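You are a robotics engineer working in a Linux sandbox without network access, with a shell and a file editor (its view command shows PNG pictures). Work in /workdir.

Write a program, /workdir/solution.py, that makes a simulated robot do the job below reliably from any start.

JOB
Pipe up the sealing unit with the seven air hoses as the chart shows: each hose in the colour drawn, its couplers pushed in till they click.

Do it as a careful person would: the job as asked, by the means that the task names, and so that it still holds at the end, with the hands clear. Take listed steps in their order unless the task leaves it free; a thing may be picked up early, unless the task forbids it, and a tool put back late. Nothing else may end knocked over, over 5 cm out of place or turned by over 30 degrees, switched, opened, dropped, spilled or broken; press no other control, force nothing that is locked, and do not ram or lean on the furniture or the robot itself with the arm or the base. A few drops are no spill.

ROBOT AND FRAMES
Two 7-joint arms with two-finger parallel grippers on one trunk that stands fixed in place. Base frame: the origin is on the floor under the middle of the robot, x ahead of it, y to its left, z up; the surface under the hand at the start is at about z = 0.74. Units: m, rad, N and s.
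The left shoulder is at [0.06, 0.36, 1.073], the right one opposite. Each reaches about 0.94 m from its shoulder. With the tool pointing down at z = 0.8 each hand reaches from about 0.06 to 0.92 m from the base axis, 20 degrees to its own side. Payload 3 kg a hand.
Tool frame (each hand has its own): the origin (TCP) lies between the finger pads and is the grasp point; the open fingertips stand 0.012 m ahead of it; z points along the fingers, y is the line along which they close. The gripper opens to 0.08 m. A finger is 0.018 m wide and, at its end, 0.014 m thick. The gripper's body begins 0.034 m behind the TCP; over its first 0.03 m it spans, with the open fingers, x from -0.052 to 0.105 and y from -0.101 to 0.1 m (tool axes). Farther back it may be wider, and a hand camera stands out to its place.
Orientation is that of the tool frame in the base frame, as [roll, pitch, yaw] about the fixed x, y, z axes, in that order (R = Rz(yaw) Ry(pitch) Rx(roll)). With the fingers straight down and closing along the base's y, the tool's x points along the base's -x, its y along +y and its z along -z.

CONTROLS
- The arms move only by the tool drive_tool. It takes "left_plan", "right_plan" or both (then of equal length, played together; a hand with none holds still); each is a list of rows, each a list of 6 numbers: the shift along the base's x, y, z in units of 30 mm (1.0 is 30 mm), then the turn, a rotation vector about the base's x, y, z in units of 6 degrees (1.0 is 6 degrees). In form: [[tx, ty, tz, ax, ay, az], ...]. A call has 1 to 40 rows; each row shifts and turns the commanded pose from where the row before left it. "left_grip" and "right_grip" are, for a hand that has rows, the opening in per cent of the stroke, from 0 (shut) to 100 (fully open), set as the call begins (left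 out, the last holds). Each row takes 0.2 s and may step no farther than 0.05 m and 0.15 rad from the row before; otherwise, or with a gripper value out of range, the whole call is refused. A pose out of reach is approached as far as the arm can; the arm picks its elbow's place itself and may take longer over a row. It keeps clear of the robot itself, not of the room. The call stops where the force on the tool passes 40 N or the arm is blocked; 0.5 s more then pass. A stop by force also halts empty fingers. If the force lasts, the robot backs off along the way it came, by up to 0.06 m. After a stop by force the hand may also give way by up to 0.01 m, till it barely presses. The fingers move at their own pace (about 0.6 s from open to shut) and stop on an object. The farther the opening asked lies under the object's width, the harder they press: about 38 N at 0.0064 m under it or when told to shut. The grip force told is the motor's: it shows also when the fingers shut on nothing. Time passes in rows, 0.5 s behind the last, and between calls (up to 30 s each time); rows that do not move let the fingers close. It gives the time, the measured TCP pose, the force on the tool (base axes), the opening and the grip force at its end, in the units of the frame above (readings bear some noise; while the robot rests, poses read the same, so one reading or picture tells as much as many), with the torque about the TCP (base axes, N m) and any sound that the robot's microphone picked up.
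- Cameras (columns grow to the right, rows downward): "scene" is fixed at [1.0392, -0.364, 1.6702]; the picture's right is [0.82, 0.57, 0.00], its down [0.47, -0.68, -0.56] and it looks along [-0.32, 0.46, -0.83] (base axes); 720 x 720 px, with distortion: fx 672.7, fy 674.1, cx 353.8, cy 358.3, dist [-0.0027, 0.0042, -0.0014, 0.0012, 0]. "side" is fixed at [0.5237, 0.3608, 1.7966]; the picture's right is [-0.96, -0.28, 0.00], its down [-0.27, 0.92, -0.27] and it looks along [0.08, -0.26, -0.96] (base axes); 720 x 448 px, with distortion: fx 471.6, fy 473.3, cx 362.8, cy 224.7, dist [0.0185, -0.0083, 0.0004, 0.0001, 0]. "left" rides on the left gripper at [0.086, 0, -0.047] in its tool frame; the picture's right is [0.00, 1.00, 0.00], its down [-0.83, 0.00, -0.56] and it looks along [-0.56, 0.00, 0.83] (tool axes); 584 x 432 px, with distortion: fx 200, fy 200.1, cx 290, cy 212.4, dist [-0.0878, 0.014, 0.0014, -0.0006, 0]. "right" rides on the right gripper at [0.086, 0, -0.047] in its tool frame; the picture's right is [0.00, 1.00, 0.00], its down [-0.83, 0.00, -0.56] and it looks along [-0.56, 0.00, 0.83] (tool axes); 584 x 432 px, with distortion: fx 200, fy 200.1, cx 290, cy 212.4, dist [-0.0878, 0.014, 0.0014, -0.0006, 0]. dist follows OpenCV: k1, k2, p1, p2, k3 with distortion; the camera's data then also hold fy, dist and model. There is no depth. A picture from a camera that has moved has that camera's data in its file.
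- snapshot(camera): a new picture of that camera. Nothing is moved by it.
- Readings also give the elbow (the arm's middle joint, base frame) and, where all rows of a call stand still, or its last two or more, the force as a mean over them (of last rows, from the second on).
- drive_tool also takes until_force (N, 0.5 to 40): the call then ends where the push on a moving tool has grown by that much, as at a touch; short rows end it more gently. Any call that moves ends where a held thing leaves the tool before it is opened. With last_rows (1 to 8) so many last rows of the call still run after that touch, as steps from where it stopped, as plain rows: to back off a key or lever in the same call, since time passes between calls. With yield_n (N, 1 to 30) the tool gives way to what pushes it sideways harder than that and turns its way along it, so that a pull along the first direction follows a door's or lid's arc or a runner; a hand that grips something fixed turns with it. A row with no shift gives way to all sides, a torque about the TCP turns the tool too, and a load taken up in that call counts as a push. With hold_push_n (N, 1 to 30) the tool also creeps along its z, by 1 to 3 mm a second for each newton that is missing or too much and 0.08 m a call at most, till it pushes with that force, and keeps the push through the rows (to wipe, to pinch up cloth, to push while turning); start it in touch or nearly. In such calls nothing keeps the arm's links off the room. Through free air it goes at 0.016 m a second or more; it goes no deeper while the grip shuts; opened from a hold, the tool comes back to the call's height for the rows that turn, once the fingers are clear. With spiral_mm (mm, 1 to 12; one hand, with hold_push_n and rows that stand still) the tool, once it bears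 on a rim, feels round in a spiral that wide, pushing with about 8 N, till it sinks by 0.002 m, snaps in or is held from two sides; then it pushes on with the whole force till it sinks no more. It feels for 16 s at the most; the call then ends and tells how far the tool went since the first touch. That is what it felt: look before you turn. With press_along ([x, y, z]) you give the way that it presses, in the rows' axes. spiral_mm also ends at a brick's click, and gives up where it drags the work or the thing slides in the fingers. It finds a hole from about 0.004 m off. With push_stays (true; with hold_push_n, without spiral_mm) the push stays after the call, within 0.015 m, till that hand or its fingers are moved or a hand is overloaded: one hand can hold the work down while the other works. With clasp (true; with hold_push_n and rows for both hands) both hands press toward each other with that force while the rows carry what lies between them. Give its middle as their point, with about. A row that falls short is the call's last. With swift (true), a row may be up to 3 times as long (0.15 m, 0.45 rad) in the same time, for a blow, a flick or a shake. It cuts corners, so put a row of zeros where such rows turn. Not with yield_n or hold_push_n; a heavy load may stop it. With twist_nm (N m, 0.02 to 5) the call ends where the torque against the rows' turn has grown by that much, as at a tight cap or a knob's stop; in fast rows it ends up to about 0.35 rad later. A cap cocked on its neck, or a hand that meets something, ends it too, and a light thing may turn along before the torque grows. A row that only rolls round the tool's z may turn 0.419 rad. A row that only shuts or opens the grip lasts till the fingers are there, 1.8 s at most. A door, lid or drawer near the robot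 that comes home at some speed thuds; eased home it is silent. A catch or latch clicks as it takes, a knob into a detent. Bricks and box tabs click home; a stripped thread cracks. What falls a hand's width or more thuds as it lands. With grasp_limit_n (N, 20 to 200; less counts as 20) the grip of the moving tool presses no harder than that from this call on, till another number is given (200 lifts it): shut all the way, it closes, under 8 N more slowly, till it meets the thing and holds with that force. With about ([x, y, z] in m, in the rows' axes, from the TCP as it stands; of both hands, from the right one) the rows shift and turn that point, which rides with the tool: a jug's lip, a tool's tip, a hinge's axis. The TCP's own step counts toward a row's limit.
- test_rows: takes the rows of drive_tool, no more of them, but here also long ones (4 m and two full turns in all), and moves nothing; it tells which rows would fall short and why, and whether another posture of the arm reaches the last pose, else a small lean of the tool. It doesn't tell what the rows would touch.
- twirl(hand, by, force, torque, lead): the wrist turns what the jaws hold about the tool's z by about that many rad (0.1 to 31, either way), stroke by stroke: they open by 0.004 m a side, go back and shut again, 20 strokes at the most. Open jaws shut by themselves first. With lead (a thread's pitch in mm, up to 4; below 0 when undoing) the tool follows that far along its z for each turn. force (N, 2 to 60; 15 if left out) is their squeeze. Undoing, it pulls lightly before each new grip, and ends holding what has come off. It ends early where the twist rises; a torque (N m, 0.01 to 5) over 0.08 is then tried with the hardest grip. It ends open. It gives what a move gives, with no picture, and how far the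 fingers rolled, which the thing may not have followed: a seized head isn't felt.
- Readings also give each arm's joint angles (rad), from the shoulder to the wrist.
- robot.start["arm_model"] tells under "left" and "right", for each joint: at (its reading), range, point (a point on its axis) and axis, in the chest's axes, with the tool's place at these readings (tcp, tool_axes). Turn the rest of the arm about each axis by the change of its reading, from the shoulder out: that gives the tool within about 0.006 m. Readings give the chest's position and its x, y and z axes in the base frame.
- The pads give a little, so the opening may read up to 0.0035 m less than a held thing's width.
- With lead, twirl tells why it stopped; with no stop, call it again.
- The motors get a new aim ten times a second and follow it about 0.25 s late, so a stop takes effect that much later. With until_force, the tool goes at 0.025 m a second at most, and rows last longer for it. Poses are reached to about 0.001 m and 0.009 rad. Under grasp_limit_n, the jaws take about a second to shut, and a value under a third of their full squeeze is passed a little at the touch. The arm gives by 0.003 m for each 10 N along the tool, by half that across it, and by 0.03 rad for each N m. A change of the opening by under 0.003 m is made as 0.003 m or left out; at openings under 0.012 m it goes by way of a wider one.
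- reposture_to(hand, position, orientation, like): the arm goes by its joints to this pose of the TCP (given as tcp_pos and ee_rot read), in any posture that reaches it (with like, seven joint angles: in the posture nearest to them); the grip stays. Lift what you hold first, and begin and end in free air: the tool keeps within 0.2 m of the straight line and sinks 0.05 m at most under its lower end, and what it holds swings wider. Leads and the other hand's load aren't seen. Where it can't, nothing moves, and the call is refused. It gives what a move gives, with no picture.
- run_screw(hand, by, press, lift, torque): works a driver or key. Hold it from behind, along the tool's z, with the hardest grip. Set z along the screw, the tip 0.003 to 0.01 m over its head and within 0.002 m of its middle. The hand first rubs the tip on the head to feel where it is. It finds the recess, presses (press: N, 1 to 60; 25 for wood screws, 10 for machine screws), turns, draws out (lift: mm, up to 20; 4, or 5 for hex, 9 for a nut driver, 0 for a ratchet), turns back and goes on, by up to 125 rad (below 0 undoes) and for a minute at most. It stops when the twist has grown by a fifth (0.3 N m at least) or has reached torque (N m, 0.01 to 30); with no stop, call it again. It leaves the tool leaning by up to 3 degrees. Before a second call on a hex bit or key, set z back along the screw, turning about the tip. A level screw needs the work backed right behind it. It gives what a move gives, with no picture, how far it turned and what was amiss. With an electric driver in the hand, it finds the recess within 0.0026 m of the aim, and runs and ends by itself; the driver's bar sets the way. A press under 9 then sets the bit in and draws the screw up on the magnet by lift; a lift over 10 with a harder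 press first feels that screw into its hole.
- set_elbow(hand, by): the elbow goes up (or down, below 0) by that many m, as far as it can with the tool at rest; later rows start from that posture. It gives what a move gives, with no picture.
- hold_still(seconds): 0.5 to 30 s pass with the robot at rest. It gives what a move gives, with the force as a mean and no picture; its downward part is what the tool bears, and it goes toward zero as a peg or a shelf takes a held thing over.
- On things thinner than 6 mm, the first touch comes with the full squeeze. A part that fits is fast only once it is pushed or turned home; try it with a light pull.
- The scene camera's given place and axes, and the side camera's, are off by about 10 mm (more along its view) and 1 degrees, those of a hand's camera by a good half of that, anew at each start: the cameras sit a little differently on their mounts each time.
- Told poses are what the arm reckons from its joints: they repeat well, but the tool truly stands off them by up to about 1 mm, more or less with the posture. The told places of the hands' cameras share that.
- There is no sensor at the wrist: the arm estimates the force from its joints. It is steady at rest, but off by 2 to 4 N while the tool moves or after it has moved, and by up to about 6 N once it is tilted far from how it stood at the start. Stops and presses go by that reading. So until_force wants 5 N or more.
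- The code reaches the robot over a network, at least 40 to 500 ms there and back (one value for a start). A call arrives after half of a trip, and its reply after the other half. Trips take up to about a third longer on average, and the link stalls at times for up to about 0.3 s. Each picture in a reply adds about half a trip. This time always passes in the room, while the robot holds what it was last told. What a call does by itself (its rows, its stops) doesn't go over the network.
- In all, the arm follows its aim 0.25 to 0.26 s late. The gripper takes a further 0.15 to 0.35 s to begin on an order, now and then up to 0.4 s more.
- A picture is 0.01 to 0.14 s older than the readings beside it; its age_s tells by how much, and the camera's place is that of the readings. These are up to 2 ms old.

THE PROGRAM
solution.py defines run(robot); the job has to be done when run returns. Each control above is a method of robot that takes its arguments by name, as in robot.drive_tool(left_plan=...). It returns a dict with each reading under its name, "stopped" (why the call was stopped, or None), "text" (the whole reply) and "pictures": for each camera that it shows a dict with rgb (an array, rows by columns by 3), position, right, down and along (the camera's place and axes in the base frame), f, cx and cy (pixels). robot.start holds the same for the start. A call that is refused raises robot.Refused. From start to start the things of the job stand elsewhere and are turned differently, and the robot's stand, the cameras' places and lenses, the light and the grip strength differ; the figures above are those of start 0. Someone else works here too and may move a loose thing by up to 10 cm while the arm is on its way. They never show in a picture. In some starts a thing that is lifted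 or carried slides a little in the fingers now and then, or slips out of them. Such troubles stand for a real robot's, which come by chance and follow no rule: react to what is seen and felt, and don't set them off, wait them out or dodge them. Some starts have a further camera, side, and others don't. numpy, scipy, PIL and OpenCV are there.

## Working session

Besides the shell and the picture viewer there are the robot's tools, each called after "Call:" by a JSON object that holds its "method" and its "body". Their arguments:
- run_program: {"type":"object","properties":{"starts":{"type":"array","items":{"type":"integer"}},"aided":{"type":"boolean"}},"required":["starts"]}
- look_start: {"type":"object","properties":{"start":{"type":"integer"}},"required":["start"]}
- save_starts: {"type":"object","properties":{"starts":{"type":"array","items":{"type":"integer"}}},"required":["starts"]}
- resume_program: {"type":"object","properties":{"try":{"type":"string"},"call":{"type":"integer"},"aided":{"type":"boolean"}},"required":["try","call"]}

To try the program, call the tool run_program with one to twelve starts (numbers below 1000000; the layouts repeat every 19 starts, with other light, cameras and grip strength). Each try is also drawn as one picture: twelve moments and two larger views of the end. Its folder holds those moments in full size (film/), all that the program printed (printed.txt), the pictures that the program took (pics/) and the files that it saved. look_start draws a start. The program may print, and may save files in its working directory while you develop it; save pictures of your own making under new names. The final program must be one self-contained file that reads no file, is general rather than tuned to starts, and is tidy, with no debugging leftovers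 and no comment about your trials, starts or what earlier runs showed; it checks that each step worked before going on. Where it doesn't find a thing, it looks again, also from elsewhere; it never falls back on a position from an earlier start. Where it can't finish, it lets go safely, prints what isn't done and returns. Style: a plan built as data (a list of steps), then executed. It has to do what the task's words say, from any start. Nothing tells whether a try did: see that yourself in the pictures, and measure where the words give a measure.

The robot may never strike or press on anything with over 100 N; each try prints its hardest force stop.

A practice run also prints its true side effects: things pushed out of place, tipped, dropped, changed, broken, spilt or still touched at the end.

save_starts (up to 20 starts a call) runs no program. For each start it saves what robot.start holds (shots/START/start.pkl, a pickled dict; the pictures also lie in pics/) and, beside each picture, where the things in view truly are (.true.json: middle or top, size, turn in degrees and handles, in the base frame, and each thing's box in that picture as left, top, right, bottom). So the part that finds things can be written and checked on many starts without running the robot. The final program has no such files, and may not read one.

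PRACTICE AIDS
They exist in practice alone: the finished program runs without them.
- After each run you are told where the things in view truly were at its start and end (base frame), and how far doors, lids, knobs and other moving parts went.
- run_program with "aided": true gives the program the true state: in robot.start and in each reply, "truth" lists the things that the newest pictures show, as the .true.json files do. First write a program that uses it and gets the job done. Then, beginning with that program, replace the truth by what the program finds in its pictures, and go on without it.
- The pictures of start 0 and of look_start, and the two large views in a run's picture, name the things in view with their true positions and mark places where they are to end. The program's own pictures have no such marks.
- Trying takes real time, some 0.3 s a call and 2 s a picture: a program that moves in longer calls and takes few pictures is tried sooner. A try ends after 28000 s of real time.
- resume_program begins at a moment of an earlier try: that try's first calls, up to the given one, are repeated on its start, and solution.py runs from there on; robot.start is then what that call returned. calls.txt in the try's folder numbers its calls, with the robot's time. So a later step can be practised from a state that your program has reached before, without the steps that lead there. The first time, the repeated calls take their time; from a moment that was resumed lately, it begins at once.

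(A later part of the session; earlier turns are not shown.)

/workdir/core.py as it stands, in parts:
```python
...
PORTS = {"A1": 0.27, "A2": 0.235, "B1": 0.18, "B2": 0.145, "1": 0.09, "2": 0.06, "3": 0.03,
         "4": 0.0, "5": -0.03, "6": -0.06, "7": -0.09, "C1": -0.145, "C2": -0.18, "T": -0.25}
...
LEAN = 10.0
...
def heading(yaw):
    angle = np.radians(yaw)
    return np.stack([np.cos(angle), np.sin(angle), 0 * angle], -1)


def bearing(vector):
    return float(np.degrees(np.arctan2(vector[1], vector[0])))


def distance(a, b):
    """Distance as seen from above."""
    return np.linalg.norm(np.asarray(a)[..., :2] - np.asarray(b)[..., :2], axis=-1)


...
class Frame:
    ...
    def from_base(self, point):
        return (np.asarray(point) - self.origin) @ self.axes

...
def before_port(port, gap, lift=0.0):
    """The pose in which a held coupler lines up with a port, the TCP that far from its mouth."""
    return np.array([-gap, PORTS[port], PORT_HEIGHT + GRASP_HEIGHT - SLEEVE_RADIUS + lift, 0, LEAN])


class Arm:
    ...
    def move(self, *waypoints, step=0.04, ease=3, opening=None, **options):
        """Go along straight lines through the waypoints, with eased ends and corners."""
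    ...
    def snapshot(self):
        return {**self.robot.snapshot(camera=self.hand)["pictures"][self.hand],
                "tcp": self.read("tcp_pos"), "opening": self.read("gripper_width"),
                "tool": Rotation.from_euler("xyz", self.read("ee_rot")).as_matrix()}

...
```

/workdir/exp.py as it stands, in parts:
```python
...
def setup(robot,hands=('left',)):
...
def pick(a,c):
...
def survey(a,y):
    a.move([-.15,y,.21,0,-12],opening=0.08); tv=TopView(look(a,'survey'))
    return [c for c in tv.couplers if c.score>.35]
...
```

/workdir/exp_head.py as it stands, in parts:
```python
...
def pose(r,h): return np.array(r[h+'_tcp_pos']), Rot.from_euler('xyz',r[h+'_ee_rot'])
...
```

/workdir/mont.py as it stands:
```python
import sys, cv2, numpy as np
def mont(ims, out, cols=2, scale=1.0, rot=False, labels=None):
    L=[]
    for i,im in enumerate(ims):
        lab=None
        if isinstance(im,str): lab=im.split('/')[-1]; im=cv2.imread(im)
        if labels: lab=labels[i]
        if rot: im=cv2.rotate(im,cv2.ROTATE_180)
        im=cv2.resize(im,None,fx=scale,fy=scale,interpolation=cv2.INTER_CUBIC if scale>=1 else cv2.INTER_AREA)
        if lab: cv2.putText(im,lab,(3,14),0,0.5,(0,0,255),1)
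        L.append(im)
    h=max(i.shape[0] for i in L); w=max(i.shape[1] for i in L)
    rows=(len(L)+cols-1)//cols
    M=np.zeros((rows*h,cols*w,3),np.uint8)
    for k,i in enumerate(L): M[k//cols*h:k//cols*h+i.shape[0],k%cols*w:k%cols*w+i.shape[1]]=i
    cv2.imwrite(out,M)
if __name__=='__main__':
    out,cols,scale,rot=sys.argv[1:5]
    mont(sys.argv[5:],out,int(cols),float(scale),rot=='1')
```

View /workdir/runs/010_start2/film.png

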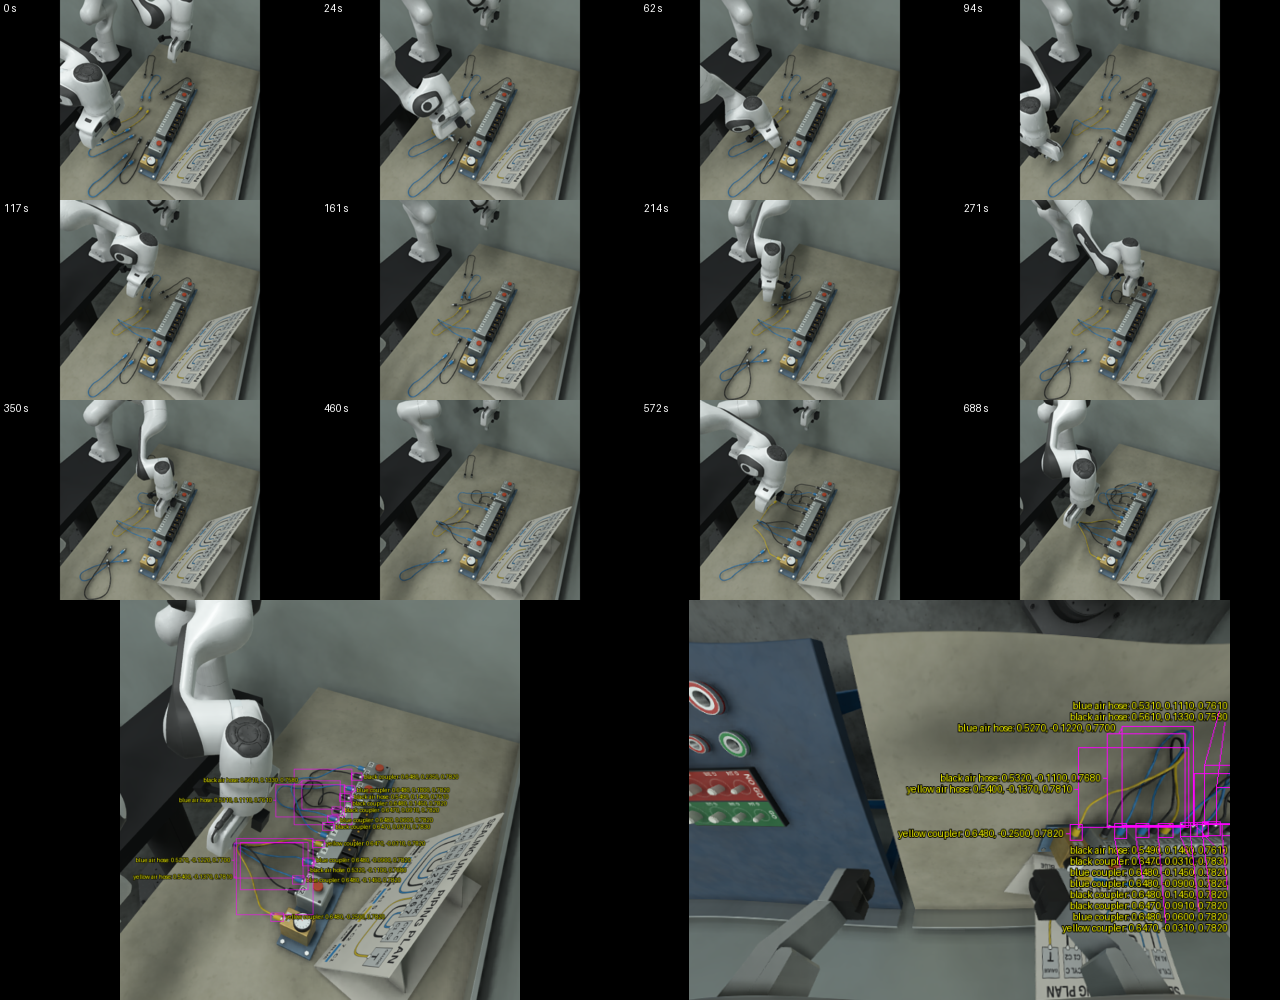

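```bash
cd /workdir; ls runs/010_start18/dbg/*.jpg | tr '\n' ' '; python3 mont.py v/a.jpg 2 0.8 0 $(ls runs/010_start18/dbg/*.jpg | head -10);  python3 mont.py v/b.jpg 2 0.8 0 $(ls runs/010_start18/dbg/*.jpg | tail -n +11 | tail -12); grep -n -i 'stop' runs/010_start18/out.txt runs/010_start10/out.txt | cut -c1-330 | head -30
```

```text
runs/010_start18/dbg/025_scene.jpg runs/010_start18/dbg/039_scene.jpg runs/010_start18/dbg/050_scene.jpg runs/010_start18/dbg/068_scene.jpg runs/010_start18/dbg/092_scene.jpg runs/010_start18/dbg/106_scene.jpg runs/010_start18/dbg/124_scene.jpg runs/010_start18/dbg/138_scene.jpg runs/010_start18/dbg/156_scene.jpg runs/010_start18/dbg/173_scene.jpg runs/010_start18/dbg/188_scene.jpg runs/010_start18/dbg/199_scene.jpg runs/010_start18/dbg/217_scene.jpg runs/010_start18/dbg/232_scene.jpg runs/010_start18/dbg/244_scene.jpg runs/010_start18/dbg/262_scene.jpg runs/010_start18/dbg/276_scene.jpg runs/010_start18/dbg/294_scene.jpg runs/010_start18/dbg/310_scene.jpg runs/010_start18/dbg/325_scene.jpg runs/010_start18/dbg/335_scene.jpg runs/010_start18/dbg/end.jpg runs/010_start18/out.txt:23:[79s c35]    . l 4 [-0.0187  0.0898  0.0488 -0.0248  8.4225] err [13.3 -0.2  0.  -0.  -1.6] F [-3.1  1.  -0.2] w 0.0125 42.8 the left tool went since the first touch: [0.0074, -0.0002, 0.0007] | heard: snap | stopped in row 4 (left hand): it sank and bears again, or is held from two sides; the command
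runs/010_start18/out.txt:31:[95s c43]    . l 5 [ -0.2321   0.3053   0.0141 -47.5909   9.9122] err [ 0.5  0.3  1.1  0.2 -0.1] F [-0.2  0.7  1.3] w 0.0142 0.1 stopped in row 5 (left hand): the force on the tool passed its limit at 40 N (the readings are from after the stop); the commanded pose is now the mea
runs/010_start18/out.txt:45:[138s c59]    . l 4 [-0.0174  0.1449  0.0495  0.0898  8.4225] err [14.6 -0.1  0.4  0.1 -1.6] F [-2.7  2.1 -0.4] w 0.013 42.8 the left tool went since the first touch: [0.0073, 0.0, 0.0005] | heard: snap | stopped in row 4 (left hand): it sank and bears again, or is held from two sides; the commanded p
runs/010_start18/out.txt:61:[192s c78]    . r 4 [-0.0209 -0.0897  0.0499 -0.5101  7.3339] err [11.1  0.3  1.1 -0.5 -2.7] F [ 0.1  0.6 -0.9] w 0.013 43.3 the right tool went since the first touch: [0.0032, 0.0004, 0.0021] | stopped in row 4 (right hand): it sank and bears again, or is held from two sides; the commanded pose is no
runs/010_start18/out.txt:77:[235s c96]    . l 4 [  -0.1819    0.2165    0.0142 -135.5973    9.9695] err [ 0.1  0.   0.4 -0.1 -0. ] F [0.3 0.3 1.7] w 0.0217 0.3 stopped in row 4 (left hand): the force on the tool passed its limit at 40 N (the readings are from after the stop); the commanded pose is now the mea
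runs/010_start18/out.txt:82:[255s c102]    . l 4 [-0.0167  0.235   0.0492  0.2044  8.4798] err [15.3  0.  -0.   0.2 -1.5] F [-2.8  1.   0. ] w 0.0128 43.5 the left tool went since the first touch: [0.007, -0.0001, 0.0003] | heard: snap | stopped in row 4 (left hand): it sank and bears again, or is held from two sides; the comman
runs/010_start18/out.txt:94:[283s c115]    . l 4 [-0.0165  0.03    0.0493  0.2044  8.5944] err [15.5  0.   0.3  0.2 -1.4] F [-1.3  2.3  1. ] w 0.0128 42.8 the left tool went since the first touch: [0.007, -0.0002, 0.0004] | heard: snap | stopped in row 4 (left hand): it sank and bears again, or is held from two sides; the comman
runs/010_start18/out.txt:110:[330s c134]    . r 4 [-0.0179 -0.09    0.0483  0.3027  8.709 ] err [14.1  0.  -0.5  0.3 -1.3] F [-1.   1.5  0.5] w 0.013 43.3 the right tool went since the first touch: [0.0073, 0.0, 0.0004] | heard: snap | stopped in row 4 (right hand): it sank and bears again, or is held from two sides; the command
runs/010_start18/out.txt:122:[357s c147]    . r 4 [-0.0157 -0.1449  0.0482  0.1881  8.9381] err [16.3  0.1 -0.6  0.2 -1.1] F [ 0.3  1.2 -0.2] w 0.013 42.0 the right tool went since the first touch: [0.0073, -0.0001, 0.0004] | heard: snap | stopped in row 4 (right hand): it sank and bears again, or is held from two sides; the com
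runs/010_start18/out.txt:153:[440s c184]    . r 4 [-0.0187 -0.06    0.0479  0.0056  8.8808] err [13.3  0.  -0.9  0.  -1.1] F [-0.4  2.4  0.6] w 0.0127 43.2 the right tool went since the first touch: [0.0074, 0.0002, 0.0004] | heard: snap | stopped in row 4 (right hand): it sank and bears again, or is held from two sides; the com
runs/010_start18/out.txt:175:[488s c208]    . r 4 [-0.0165 -0.1799  0.0482  0.3027  8.709 ] err [15.5  0.1 -0.6  0.3 -1.3] F [-0.7  1.7  1.6] w 0.013 43.3 the right tool went since the first touch: [0.0072, -0.0001, 0.0005] | heard: snap | stopped in row 4 (right hand): it sank and bears again, or is held from two sides; the com
runs/010_start18/out.txt:192:[533s c228]    . r 4 [-0.0162  0.1802  0.0474 -0.109   8.8236] err [15.8  0.2 -1.4 -0.1 -1.2] F [-1.2  0.5 -0.1] w 0.0128 43.2 the right tool went since the first touch: [0.0072, 0.0003, 0.0002] | heard: snap | stopped in row 4 (right hand): it sank and bears again, or is held from two sides; the com
runs/010_start18/out.txt:211:[578s c248]    . l 4 [  -0.1855    0.2153    0.0143 -154.9059    9.683 ] err [ 0.2 -0.7  0.5  0.6 -0.3] F [-0.8  2.   1.6] w 0.0223 0.1 stopped in row 4 (left hand): the force on the tool passed its limit at 40 N (the readings are from after the stop); the commanded pose is now the mea
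runs/010_start18/out.txt:215:[592s c253]    . l 4 [-0.017   0.0597  0.0488  0.3762  7.9068] err [15.  -0.3 -0.5  0.4 -2.1] F [-0.8  1.4 -0.5] w 0.013 42.7 the left tool went since the first touch: [0.0074, -0.0003, 0.001] | heard: snap | stopped in row 4 (left hand): it sank and bears again, or is held from two sides; the comman
runs/010_start18/out.txt:231:[642s c272]    . r 4 [-0.0171 -0.0301  0.0484 -0.1663  8.3652] err [14.9 -0.1 -0.4 -0.2 -1.6] F [ 0.5  1.5 -0.3] w 0.0128 42.4 the right tool went since the first touch: [0.0072, 0.0003, 0.0004] | heard: snap | stopped in row 4 (right hand): it sank and bears again, or is held from two sides; the com
runs/010_start18/out.txt:243:[670s c285]    . r 4 [-0.015  -0.2497  0.0477  0.0162  8.0787] err [17.   0.3 -1.1  0.  -1.9] F [0.5 2.8 0.7] w 0.0128 42.2 the right tool went since the first touch: [0.0073, -0.0001, 0.0006] | heard: snap | stopped in row 4 (right hand): it sank and bears again, or is held from two sides; the comma
runs/010_start18/out.txt:273:[753s c321]    . l 4 [-0.018   0.27    0.0491 -0.0927  9.2819] err [14.   0.   0.3 -0.1 -0.7] F [-1.4  0.4 -0.9] w 0.013 43.2 the left tool went since the first touch: [0.009, -0.0009, 0.0023] | heard: snap | stopped in row 4 (left hand): it sank and bears again, or is held from two sides; the comman
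runs/010_start18/out.txt:282:[770s c330]    . l 1 [ -0.224    0.1562   0.0142 -66.6131   9.683 ] err [ 0.7  0.8  1.2  0.1 -0.3] F [0.3 0.7 0.8] w 0.0046 0.0 stopped in row 1 (left hand): the force on the tool passed its limit at 40 N (the readings are from after the stop); the commanded pose is now the mea
runs/010_start18/out.txt:295:[796s c344]    . l 4 [-0.0149  0.      0.0487  0.2044  8.1933] err [17.1  0.  -0.4  0.2 -1.8] F [-2.2  2.1 -0.9] w 0.0128 42.9 the left tool went since the first touch: [0.0073, 0.0, 0.0007] | heard: snap | stopped in row 4 (left hand): it sank and bears again, or is held from two sides; the commande
runs/010_start10/out.txt:24:[85s c36]    . r 4 [-0.0172 -0.1448  0.0492  0.1396  8.4798] err [14.8  0.2  0.4  0.1 -1.5] F [ 1.8 -0.4 -1.7] w 0.013 43.3 the right tool went since the first touch: [0.0077, 0.0002, 0.0005] | heard: snap | stopped in row 4 (right hand): it sank and bears again, or is held from two sides; the command
runs/010_start10/out.txt:48:[146s c62]    . r 4 [-0.0169 -0.0897  0.0485  0.025   8.8808] err [15.1  0.3 -0.3  0.  -1.1] F [-1.2  1.6 -0.4] w 0.013 42.6 the right tool went since the first touch: [0.0073, 0.0004, 0.0003] | heard: snap | stopped in row 4 (right hand): it sank and bears again, or is held from two sides; the comman
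runs/010_start10/out.txt:64:[196s c81]    . l 4 [-0.0155  0.1446  0.051  -0.1815  7.9068] err [16.5 -0.4  0.7 -0.2 -2.1] F [-2.7 -1.7  1.4] w 0.013 42.9 the left tool went since the first touch: [0.0075, -0.0001, 0.0004] | heard: snap | stopped in row 4 (left hand): it sank and bears again, or is held from two sides; the command
runs/010_start10/out.txt:76:[225s c94]    . l 4 [-0.0173  0.0895  0.0488  0.001   8.7663] err [14.7 -0.5 -0.   0.  -1.2] F [-0.5 -1.8  1.4] w 0.013 42.8 the left tool went since the first touch: [0.0075, -0.0001, 0.0004] | heard: snap | stopped in row 4 (left hand): it sank and bears again, or is held from two sides; the command
runs/010_start10/out.txt:93:[277s c114]    . l 4 [-0.0169  0.0597  0.0481 -0.1242  8.4225] err [15.1 -0.3 -0.7 -0.1 -1.6] F [-0.7  0.1  2.2] w 0.013 43.1 the left tool went since the first touch: [0.0071, -0.0002, 0.0003] | heard: snap | stopped in row 4 (left hand): it sank and bears again, or is held from two sides; the comman
runs/010_start10/out.txt:105:[304s c127]    . l 4 [-0.015   0.1795  0.0483 -0.1815  8.5944] err [17.  -0.5 -0.5 -0.2 -1.4] F [-0.4 -2.7 -0.4] w 0.013 43.1 the left tool went since the first touch: [0.0074, 0.0, 0.0003] | heard: snap | stopped in row 4 (left hand): it sank and bears again, or is held from two sides; the commanded
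runs/010_start10/out.txt:121:[352s c146]    . r 4 [-0.0173 -0.2499  0.0483  0.2541  8.5371] err [14.7  0.1 -0.5  0.3 -1.5] F [ 1.4  0.2 -2.1] w 0.0126 43.0 the right tool went since the first touch: [0.0071, 0.0002, 0.0006] | heard: snap | stopped in row 4 (right hand): it sank and bears again, or is held from two sides; the com
runs/010_start10/out.txt:133:[380s c159]    . r 4 [-0.016  -0.0297  0.0494 -0.1575  8.5944] err [16.   0.3  0.2 -0.2 -1.4] F [ 0.6 -1.   3.5] w 0.013 43.2 the right tool went since the first touch: [0.0073, 0.0, 0.0004] | heard: snap | stopped in row 4 (right hand): it sank and bears again, or is held from two sides; the command
runs/010_start10/out.txt:149:[424s c178]    . l 4 [-0.0169  0.0294  0.0488  0.1156  8.136 ] err [15.1 -0.6 -0.   0.1 -1.9] F [-0.4 -2.   2.5] w 0.013 42.6 the left tool went since the first touch: [0.0076, -0.0002, 0.0004] | heard: snap | stopped in row 4 (left hand): it sank and bears again, or is held from two sides; the comma
runs/010_start10/out.txt:161:[451s c191]    . l 4 [-0.0163  0.2345  0.0478 -0.1135  8.709 ] err [15.7 -0.5 -1.  -0.1 -1.3] F [-1.8 -3.1 -0.4] w 0.013 43.1 the left tool went since the first touch: [0.0074, 0.0001, 0.0003] | heard: snap | stopped in row 4 (left hand): it sank and bears again, or is held from two sides; the comman
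runs/010_start10/out.txt:179:[513s c212]    . l 4 [-0.0178 -0.0007  0.0476 -0.0669  8.5944] err [14.2 -0.7 -1.2 -0.1 -1.4] F [-1.7 -1.5  1.7] w 0.0126 43.2 the left tool went since the first touch: [0.009, 0.0009, 0.0023] | heard: snap | stopped in row 4 (left hand): it sank and bears again, or is held from two sides; the comman
```

View /workdir/v/a.jpg

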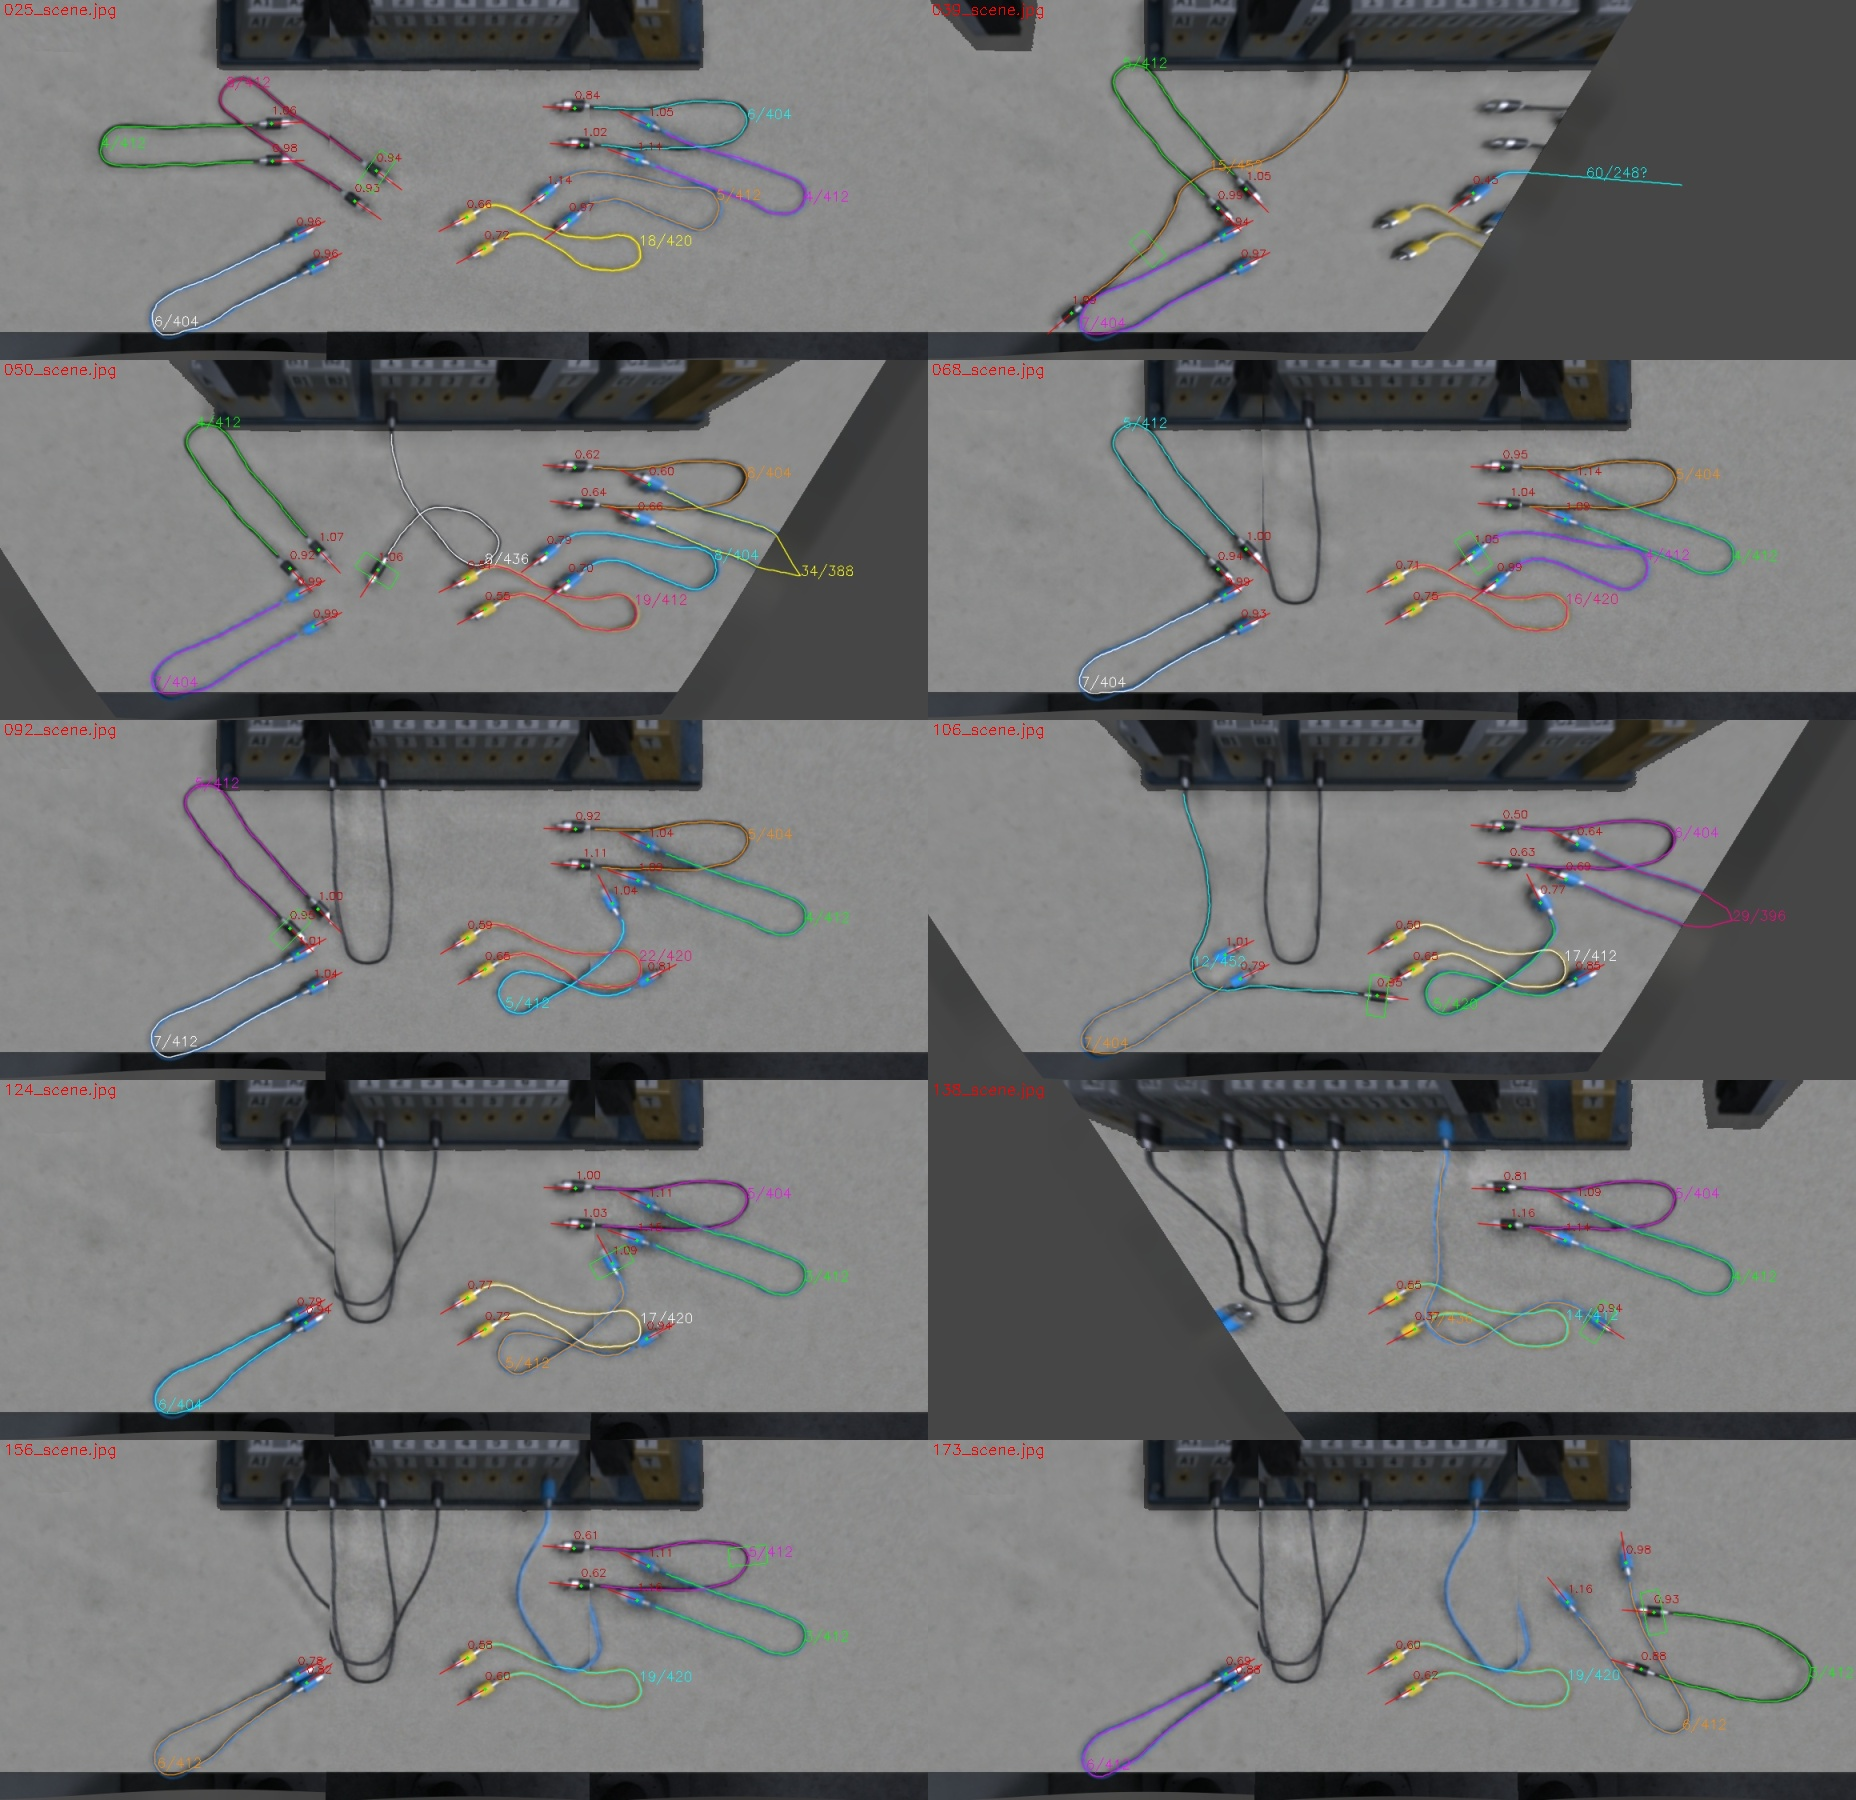

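View /workdir/v/b.jpg

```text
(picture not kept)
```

```bash
cd /workdir; python3 mont.py v/a.jpg 2 0.7 0 $(ls runs/010_start0/dbg/*.jpg | head -6) runs/010_start10/dbg/234_scene.jpg runs/010_start10/dbg/243_scene.jpg; python3 - <<'E'
import pickle,glob,re,numpy as np
np.set_printoptions(precision=4,suppress=True)
for s in (0,2,10,18):
    fr={}
    for f in sorted(glob.glob(f'runs/010_start{s}/dbg/*.pkl')):
        d=pickle.load(open(f,'rb')); fr[d[0]]=d[2]
    print(s,fr)
E
grep -h 'passed its' runs/010_start10/out.txt | cut -c1-200; sed -n 28,33p runs/010_start18/out.txt | cut -c1-200; grep -n 'c7[3-9]\]\|c8[0-5]\]' runs/010_start0/out.txt | cut -c1-160; cat exp.py | head -60
```

```text
0 {'left': array([0.759 , 0.0006, 0.7401, 0.0688]), 'right': array([0.7598, 0.0002, 0.7397, 0.0599])}
2 {'left': array([ 0.6595, -0.    ,  0.7404,  0.0114]), 'right': array([ 0.6595, -0.0001,  0.7399,  0.0941])}
10 {'left': array([0.7604, 0.0013, 0.7407, 0.0902]), 'right': array([0.7596, 0.    , 0.7401, 0.0663])}
18 {'left': array([ 0.7099, -0.0499,  0.7396,  0.0015]), 'right': array([ 0.71  , -0.0508,  0.7406,  0.0178])}
[634s c265]    . r 4 [-0.2171 -0.0618  0.0134 67.2329  9.5111] err [-1.1 -2.1 -0.4  0.2 -0.5] F [ 3.3  1.7 -0.6] w 0.0216 0.1 stopped in row 4 (right hand): the force on the tool passed its limit at 4
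[84s c39] moving the free end of the black hose 1 to B2 0.79 2.7
[89s c40]    . l 10 [ -0.2114   0.2837   0.1152 -47.8201   9.9122] err [ 0.7  0.6  0.2 -0.1 -0.1] F [0.  0.9 0.2] w 0.0142 0.1 
[93s c42]    . l 5 [ -0.2318   0.3056   0.0327 -47.5909   9.9122] err [ 0.8  0.6 -0.3  0.2 -0.1] F [-0.6 -0.2  1.2] w 0.0142 0.1 
[95s c43]    . l 5 [ -0.2321   0.3053   0.0141 -47.5909   9.9122] err [ 0.5  0.3  1.1  0.2 -0.1] F [-0.2  0.7  1.3] w 0.0142 0.1 stopped in row 5 (left hand): the force on the tool passed its limit at
[96s c44]    . l 1 [ -0.2321   0.3052   0.014  -47.5909   9.9122] err [-0.  -0.1 -0.1  0.   0. ] F [-0.2  0.7  1.2] w 0.0026 43.0 
[100s c45]    . l 13 [ -0.2002   0.0901   0.2051 -77.4993   9.7976] err [-0.2  0.1 -0.7  0.3 -0.2] F [ 0.   1.8 -0.7] w 0.0026 43.3 
56:[161s c73] first B2 left 2.07 0.06957676 [ -0.203   0.28    0.014 -11.5    10.   ] [-0.175 -0.045  0.48   0.    10.   ]
57:[170s c74]    . l 6 [ -0.1732   0.2735   0.1142 -11.3328   9.5111] err [ 0.4 -0.2 -0.8  0.2 -0.5] F [-0.1  1.  -0.8] w 0.0224 0.1 
58:[174s c76]    . l 5 [ -0.2029   0.2791   0.0327 -10.1869   9.683 ] err [-0.2 -0.7 -1.1 -0.2 -0.3] F [-0.6  0.2 -0.4] w 0.0224 0.1 
59:[176s c77]    . l 4 [ -0.2027   0.28     0.0133 -10.0723   9.683 ] err [ 0.   0.2 -0.5 -0.1 -0.3] F [-0.8  0.6 -1.1] w 0.0221 0.0 
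60:[177s c78]    . l 1 [ -0.2027   0.2797   0.0132 -10.0723   9.683 ] err [ 0.  -0.1 -0.6 -0.1 -0.3] F [-2.   0.   1.4] w 0.0129 38.0 
61:[182s c79]    . l 23 [-0.1749 -0.0453  0.4792 -0.0455  9.9122] err [ 0.1 -0.3 -0.8 -0.  -0.1] F [ 2.   2.1 -2.1] w 0.0129 38.4 
62:[187s c80]    . l 21 [-0.0603  0.1446  0.0876  0.0224  9.9122] err [-0.3 -0.4 -1.2  0.  -0.1] F [-0.5  1.9 -0.1] w 0.0129 38.2 
63:[189s c81]    . l 5 [-0.0318  0.1452  0.0476 -0.0455  9.9122] err [ 0.2  0.2 -1.2 -0.  -0.1] F [-0.7  1.1  1.2] w 0.0129 38.3 
64:[194s c83]    . l 4 [-0.0172  0.1451  0.0479 -0.1601  7.6203] err [14.8  0.1 -0.9 -0.2 -2.4] F [-1.5  0.8  2. ] w 0.0129 37.7 the left tool went since the fi
65:[195s c84]    . l 1 [-0.0164  0.144   0.0468 -0.0922  7.5057] err [ 0.8 -1.1 -1.1  0.1 -0.1] F [ 0.   0.4 -0.7] w 0.0188 0.0 
66:[197s c85]    . l 4 [-0.0165  0.1449  0.1245 -0.0922  7.5057] err [ 0.7 -0.2 -0.5  0.1 -0.1] F [-2.   2.1 -1.9] w 0.0188 0.1 
67:[197s c85] port B2: clicked
import sys,os,pickle; sys.path.insert(0,'/workdir')
from core import *
np.set_printoptions(precision=4,suppress=True,linewidth=200)
LOG=[]
def setup(robot,hands=('left',)):
    x,y,yaw=np.median([p for pic in robot.start['pictures'].values() for p in unit_from_buttons(pic)],0)
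    arms={h:Arm(robot,h,Frame(x,y,TABLE_Z,yaw)) for h in SIDES}
    for h,a in arms.items():
        s=a.side
        if h in hands:
            pics=[]
            for p in ([-.15,.24*s,.2,0,-12],[-.08,.17*s,.16,0,0],[-.05,.17*s,.14,20*s,30],[-.08,.2*s,.12,-40*s,15]):
                a.move(p); pics.append(a.snapshot())
            f,a.mount,ok=calibrate(pics,a.frame); a.refer_to(f); print('cal',h,f.origin,f.yaw,ok)
        else: a.move([-.2,.45*s,.25,0,0])
    return arms
def look(a,tag):
    v=a.look(); LOG.append((tag,a.hand,v.picture,np.r_[a.frame.origin,a.frame.yaw],a.mount,a.pose)); pickle.dump(LOG,open('log.pkl','wb')); return v
def heard(a): return [l for l in a.reading['text'].split('\n') if l.startswith('heard')]
def rep(a,tag): print(tag,round(a.reading['t'],1),(a.reading['stopped'] or '')[:60],a.measured(),a.read('ft_force'),a.read('gripper_width'),heard(a))
def pick(a,c):
    yaw=c.yaw
    a.move([*(c.place+0.03*heading(yaw))[:2],0.115,yaw,10],opening=0.028)
    tv=TopView(look(a,'close'))
    c=min((k for k in tv.couplers if k.colour==c.colour and k.score>.4),key=lambda k:distance(k.place,c.place)); print(c)
    yaw+=wrap(c.yaw-yaw)
    a.move([*c.place[:2],0.04,yaw,10]); a.move([*c.place[:2],0.014,yaw,10],step=0.01); rep(a,'down')
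    a.set_opening(0); rep(a,'grip'); look(a,'held0')
    return c
def survey(a,y):
    a.move([-.15,y,.21,0,-12],opening=0.08); tv=TopView(look(a,'survey'))
    return [c for c in tv.couplers if c.score>.35]
def truth(robot,a,col,cam='scene'):
    T=robot.snapshot(camera=cam).get('truth',[]); out=[]
    cor=[np.array(c) for t in T if t['name']==col+' air hose' for c in t['corners']]
    for t in T:
        if t['name']==col+' coupler':
            c=np.array(t['centre']); k=[p for p in cor if abs(np.linalg.norm(p-c)-0.02)<0.002]
            out.append((a.frame.from_base(c).round(4).tolist(),t.get('tilt'),round(bearing(c-k[0])) if k else None))
    print('   truth',out)
def extra(a): print('      ',[l for l in a.reading['text'].split('\n') if not l.startswith(('t:','left_','right_','chest','left joints','right joints','stops so far'))])
```

View /workdir/v/a.jpg

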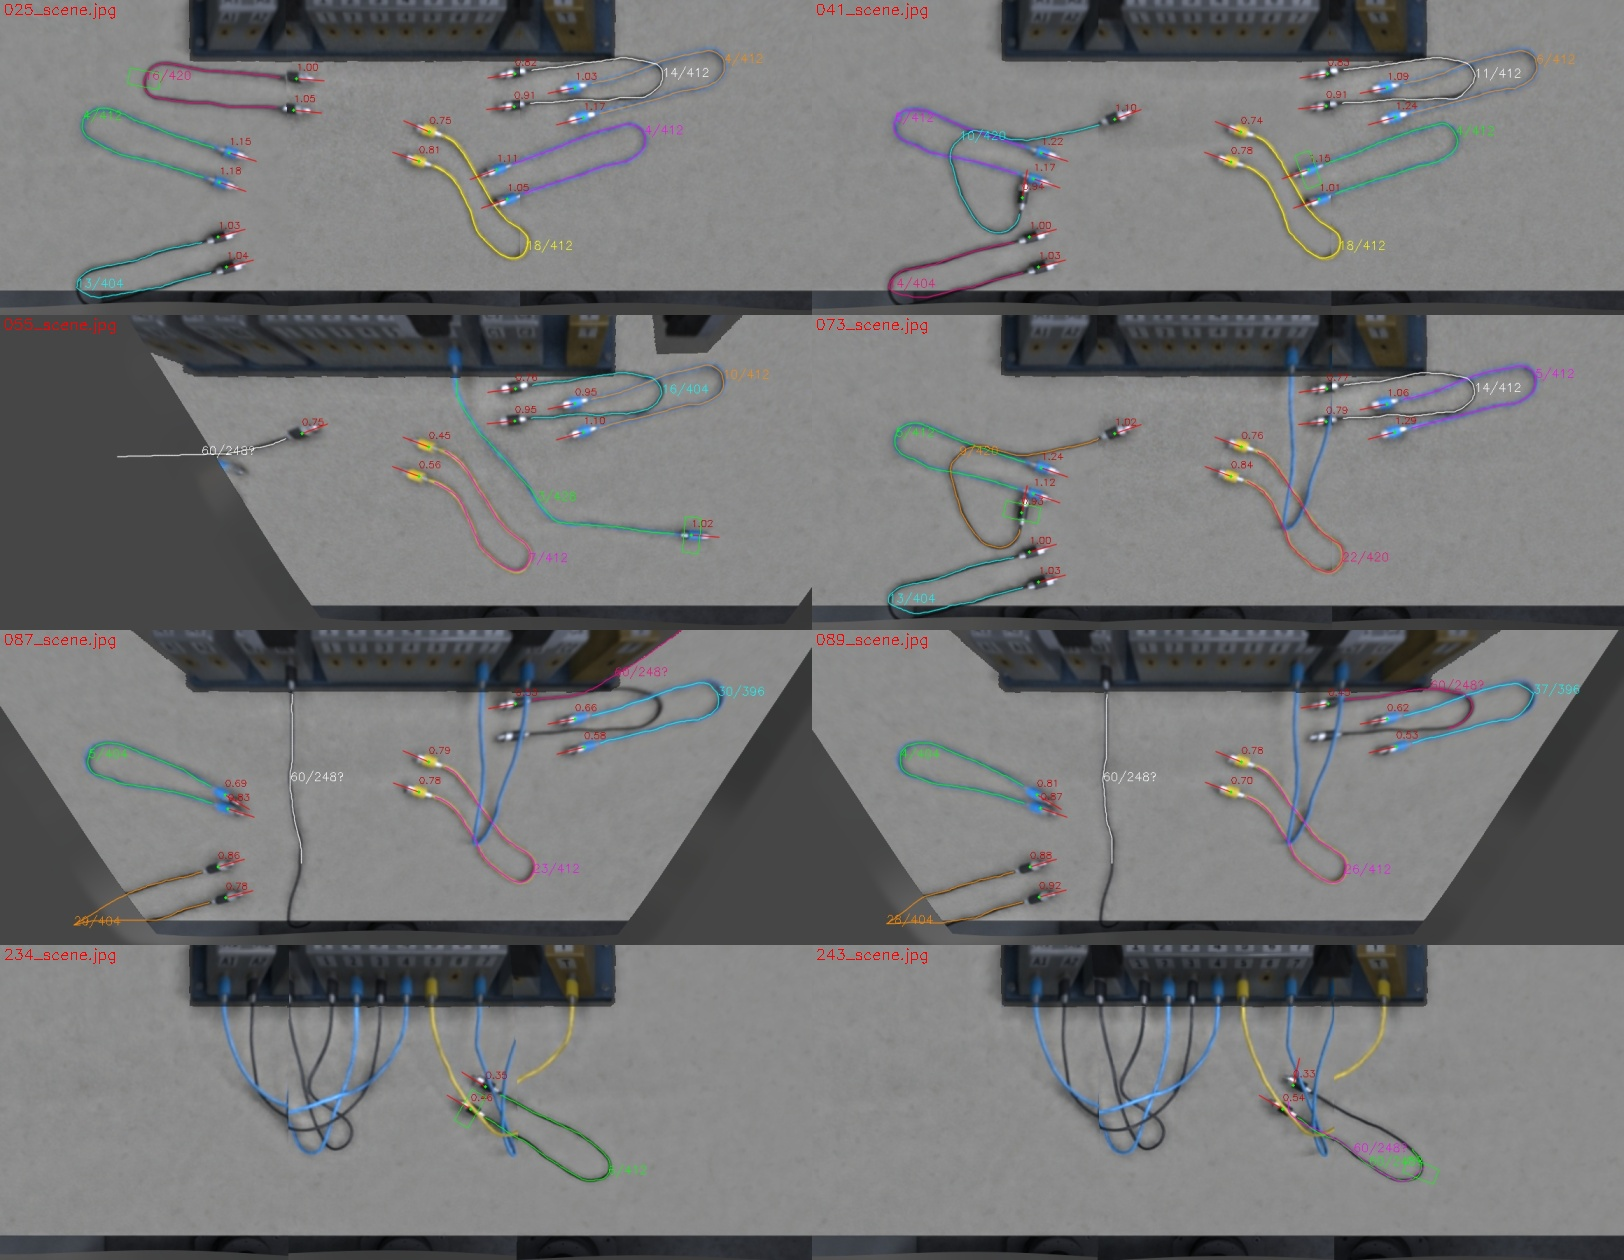

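```bash
cd /workdir; cp solution.py sol_dev.py; grep -n 'c33[5-9]\]\|c34[0-6]\]' runs/010_start18/out.txt | cut -c1-160; cat > solution.py <<'E'
from exp import *
def partner(robot,a,col):
    r=robot.snapshot(camera='scene'); T=r.get('truth',[])
    P=[a.frame.from_base(t['centre']) for t in T if t['name']==col+' coupler']
    P=[p for p in P if np.linalg.norm(p-a.pose[:3])>0.03]
    return r['t'],(P[0] if P else np.full(3,np.nan))
def run(robot):
    np.set_printoptions(precision=3)
    arms=setup(robot); a=arms['left']
    c=min((c for c in survey(a,0.0) if c.colour=='yellow'),key=lambda c:c.place[0]); pick(a,c)
    port='B2'; root=np.array([-.03,PORTS[port],0])
    for it,(side,mode) in enumerate([(1,'watch'),(-1,'graze'),(1,'graze'),(-1,'graze'),(1,'wait'),(-1,'wait')]):
        tip=np.array([-.22,PORTS[port]+side*.22,0]); span=distance(tip,root)/.42
        knee=root+.21*heading(bearing(tip-root)+side*np.degrees(np.arccos(span))); back=(knee-tip)/distance(knee,tip)
        W=lambda p,z:[*(p+[.045,0,0])[:2],z,0,LEAN]
        lifted=np.r_[np.clip(a.pose[0],-.17,-.12),a.pose[1],.48,a.pose[3:]]
        a.move(a.pose+[0,0,.12,0,0],lifted,W(tip,.48),step=.045,ease=6)
        if mode=='watch':
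            t0=a.reading['t']
            for k in range(14):
                t,p=partner(robot,a,'yellow'); print(round(t-t0,1),((p-tip)*1000).round(),end='; ')
                if k%7==6: robot.hold_still(seconds=3)
            print()
        if mode=='wait': robot.hold_still(seconds=4)
        if mode=='graze':
            a.move(W(tip,.435),step=.002,ease=1)
            print('touch',((partner(robot,a,'yellow')[1]-tip)*1000).round(),end=' ')
        a.move(W(tip+.02*back,.435 if mode=='graze' else .445),W(tip+.12*back,.39),W(knee,.3),before_port(port,.06,.04),step=.03,ease=4)
        print(mode,side,((partner(robot,a,'yellow')[1]-tip)*1000).round())
E
```

```text
288:[776s c335] second 4 left 0.57 [ -0.134   0.052   0.014 -35.5    10.   ] 6.01
289:[780s c336]    . l 8 [ -0.1094   0.0346   0.1146 -35.3296   9.9122] err [ 0.4  0.  -0.4  0.2 -0.1] F [-0.7  1.6  0. ] w 0.0218 0.0 
290:[783s c338]    . l 5 [ -0.1334   0.0526   0.0334 -40.7154   9.9122] err [-0.4  0.1 -0.4  0.3 -0.1] F [-0.6  0.4  0.9] w 0.0248 0.1 
291:[785s c339]    . l 4 [ -0.1327   0.0534   0.0142 -40.7154   9.9122] err [ 0.3  0.9  0.4  0.3 -0.1] F [-0.6  0.8  3.5] w 0.0248 0.4 
292:[786s c340]    . l 1 [ -0.1327   0.0525   0.0141 -41.2311   9.9122] err [ 0.3  0.   0.3 -0.2 -0.1] F [-0.8  0.1  3.7] w 0.0128 43.1 
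293:[789s c341]    . l 14 [-0.06   -0.0006  0.0885  0.0219 10.0268] err [-0.  -0.6 -0.3  0.   0. ] F [-1.3  1.9  1.5] w 0.0128 42.2 heard: pop
294:[791s c342]    . l 5 [-0.0314  0.0004  0.0482  0.0219  9.9122] err [ 0.6  0.4 -0.9  0.  -0.1] F [-1.4  0.5  0.7] w 0.0128 42.6 
295:[796s c344]    . l 4 [-0.0149  0.      0.0487  0.2044  8.1933] err [17.1  0.  -0.4  0.2 -1.8] F [-2.2  2.1 -0.9] w 0.0128 42.9 the left tool went since the 
296:[797s c345]    . l 1 [-0.0148 -0.0001  0.0482  0.2617  8.3079] err [ 0.1 -0.1 -0.5  0.1  0.1] F [-1.1  2.  -0.3] w 0.0178 0.0 
297:[799s c346]    . l 4 [-0.0151 -0.0004  0.1245  0.2617  8.3079] err [-0.2 -0.4 -0.5  0.1  0.1] F [-0.6  1.9 -1.6] w 0.0178 0.1 
298:[799s c346] port 4: clicked
```

Call:
{"method": "run_program", "body": {"starts": [0,2], "aided": true}}

```text
start 0: the program crashed; ended at 0 s after 0 calls; force stops 0; side effects: none; picture: runs/011_start0/film.png
truly, at the start (base frame, m): black air hose middle [0.445, 0.377, 0.743]; black coupler middle [0.458, 0.251, 0.747], turned -164.0 degrees; black coupler middle [0.501, 0.264, 0.747], turned -164.0 degrees; blue air hose middle [0.616, -0.251, 0.743]; blue coupler middle [0.553, -0.141, 0.747], turned -169.0 degrees; blue coupler middle [0.595, -0.126, 0.747], turned 124.0 degrees; black air hose middle [0.716, 0.278, 0.743]; black coupler middle [0.681, 0.156, 0.747], turned 0.0 degrees; black coupler middle [0.726, 0.151, 0.747], turned 153.0 degrees; blue air hose middle [0.637, 0.373, 0.743]; blue coupler middle [0.576, 0.262, 0.747], turned 137.0 degrees; blue coupler middle [0.619, 0.248, 0.747], turned 136.0 degrees; yellow air hose middle [0.55, -0.108, 0.743]; yellow coupler middle [0.61, -0.014, 0.747], turned 147.0 degrees;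 yellow coupler middle [0.652, -0.029, 0.747], turned 130.0 degrees; black air hose middle [0.724, -0.274, 0.743]
truly, at the end (base frame, m): black air hose middle [0.445, 0.377, 0.743]; black coupler middle [0.458, 0.251, 0.747], turned -164.0 degrees; black coupler middle [0.501, 0.264, 0.747], turned -164.0 degrees; blue air hose middle [0.616, -0.251, 0.743]; blue coupler middle [0.553, -0.141, 0.747], turned -169.0 degrees; blue coupler middle [0.595, -0.126, 0.747], turned 124.0 degrees; black air hose middle [0.716, 0.278, 0.743]; black coupler middle [0.681, 0.156, 0.747], turned 0.0 degrees; black coupler middle [0.726, 0.151, 0.747], turned 153.0 degrees; blue air hose middle [0.637, 0.373, 0.743]; blue coupler middle [0.576, 0.262, 0.747], turned 137.0 degrees; blue coupler middle [0.619, 0.248, 0.747], turned 136.0 degrees; yellow air hose middle [0.55, -0.108, 0.743]; yellow coupler middle [0.61, -0.014, 0.747], turned 147.0 degrees; yellow coupler middle [0.652, -0.029, 0.747], turned 130.0 degrees; black air hose middle [0.724, -0.274, 0.743]
Traceback (most recent call last):
  File "solution.py", line 1, in <module>
    from exp import *
ModuleNotFoundError: No module named 'exp'

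start 2: the program crashed; ended at 0 s after 0 calls; force stops 0; side effects: none; picture: runs/011_start2/film.png
truly, at the start (base frame, m): black air hose middle [0.371, 0.399, 0.743]; black coupler middle [0.394, 0.275, 0.747], turned 27.0 degrees; black coupler middle [0.436, 0.291, 0.747], turned -168.0 degrees; blue air hose middle [0.457, -0.242, 0.743]; blue coupler middle [0.505, -0.125, 0.747], turned 140.0 degrees; blue coupler middle [0.543, -0.149, 0.747], turned 82.0 degrees; black air hose middle [0.63, 0.29, 0.743]; black coupler middle [0.557, 0.189, 0.747], turned -28.0 degrees; black coupler middle [0.595, 0.167, 0.747], turned 142.0 degrees; blue air hose middle [0.471, 0.226, 0.743]; blue coupler middle [0.469, 0.096, 0.747], turned 179.0 degrees; blue coupler middle [0.511, 0.113, 0.747], turned -165.0 degrees; yellow air hose middle [0.484, -0.09, 0.743]; yellow coupler middle [0.499, 0.028, 0.747], turned 165.0 degrees; yellow coupler middle [0.544, 0.026, 0.747], turned 160.0 degrees; black air hose middle [0.617, -0.273, 0.743]
truly, at the end (base frame, m): black air hose middle [0.371, 0.399, 0.743]; black coupler middle [0.394, 0.275, 0.747], turned 27.0 degrees; black coupler middle [0.436, 0.291, 0.747], turned -168.0 degrees; blue air hose middle [0.457, -0.242, 0.743]; blue coupler middle [0.505, -0.125, 0.747], turned 140.0 degrees; blue coupler middle [0.543, -0.149, 0.747], turned 82.0 degrees; black air hose middle [0.63, 0.29, 0.743]; black coupler middle [0.557, 0.189, 0.747], turned -28.0 degrees; black coupler middle [0.595, 0.167, 0.747], turned 142.0 degrees; blue air hose middle [0.471, 0.226, 0.743]; blue coupler middle [0.469, 0.096, 0.747], turned 179.0 degrees; blue coupler middle [0.511, 0.113, 0.747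], turned -165.0 degrees; yellow air hose middle [0.484, -0.09, 0.743]; yellow coupler middle [0.499, 0.028, 0.747], turned 165.0 degrees; yellow coupler middle [0.544, 0.026, 0.747], turned 160.0 degrees; black air hose middle [0.617, -0.273, 0.743]
Traceback (most recent call last):
  File "solution.py", line 1, in <module>
    from exp import *
ModuleNotFoundError: No module named 'exp'
```

```bash
cd /workdir; sed -i '1i import sys; sys.path.insert(0,"/workdir")' solution.py; grep -oh 'heard: [a-z ,]*' runs/010_*/out.txt | sort | uniq -c
```

```text
      1 heard: pop
     45 heard: snap 
      1 heard: thud
```

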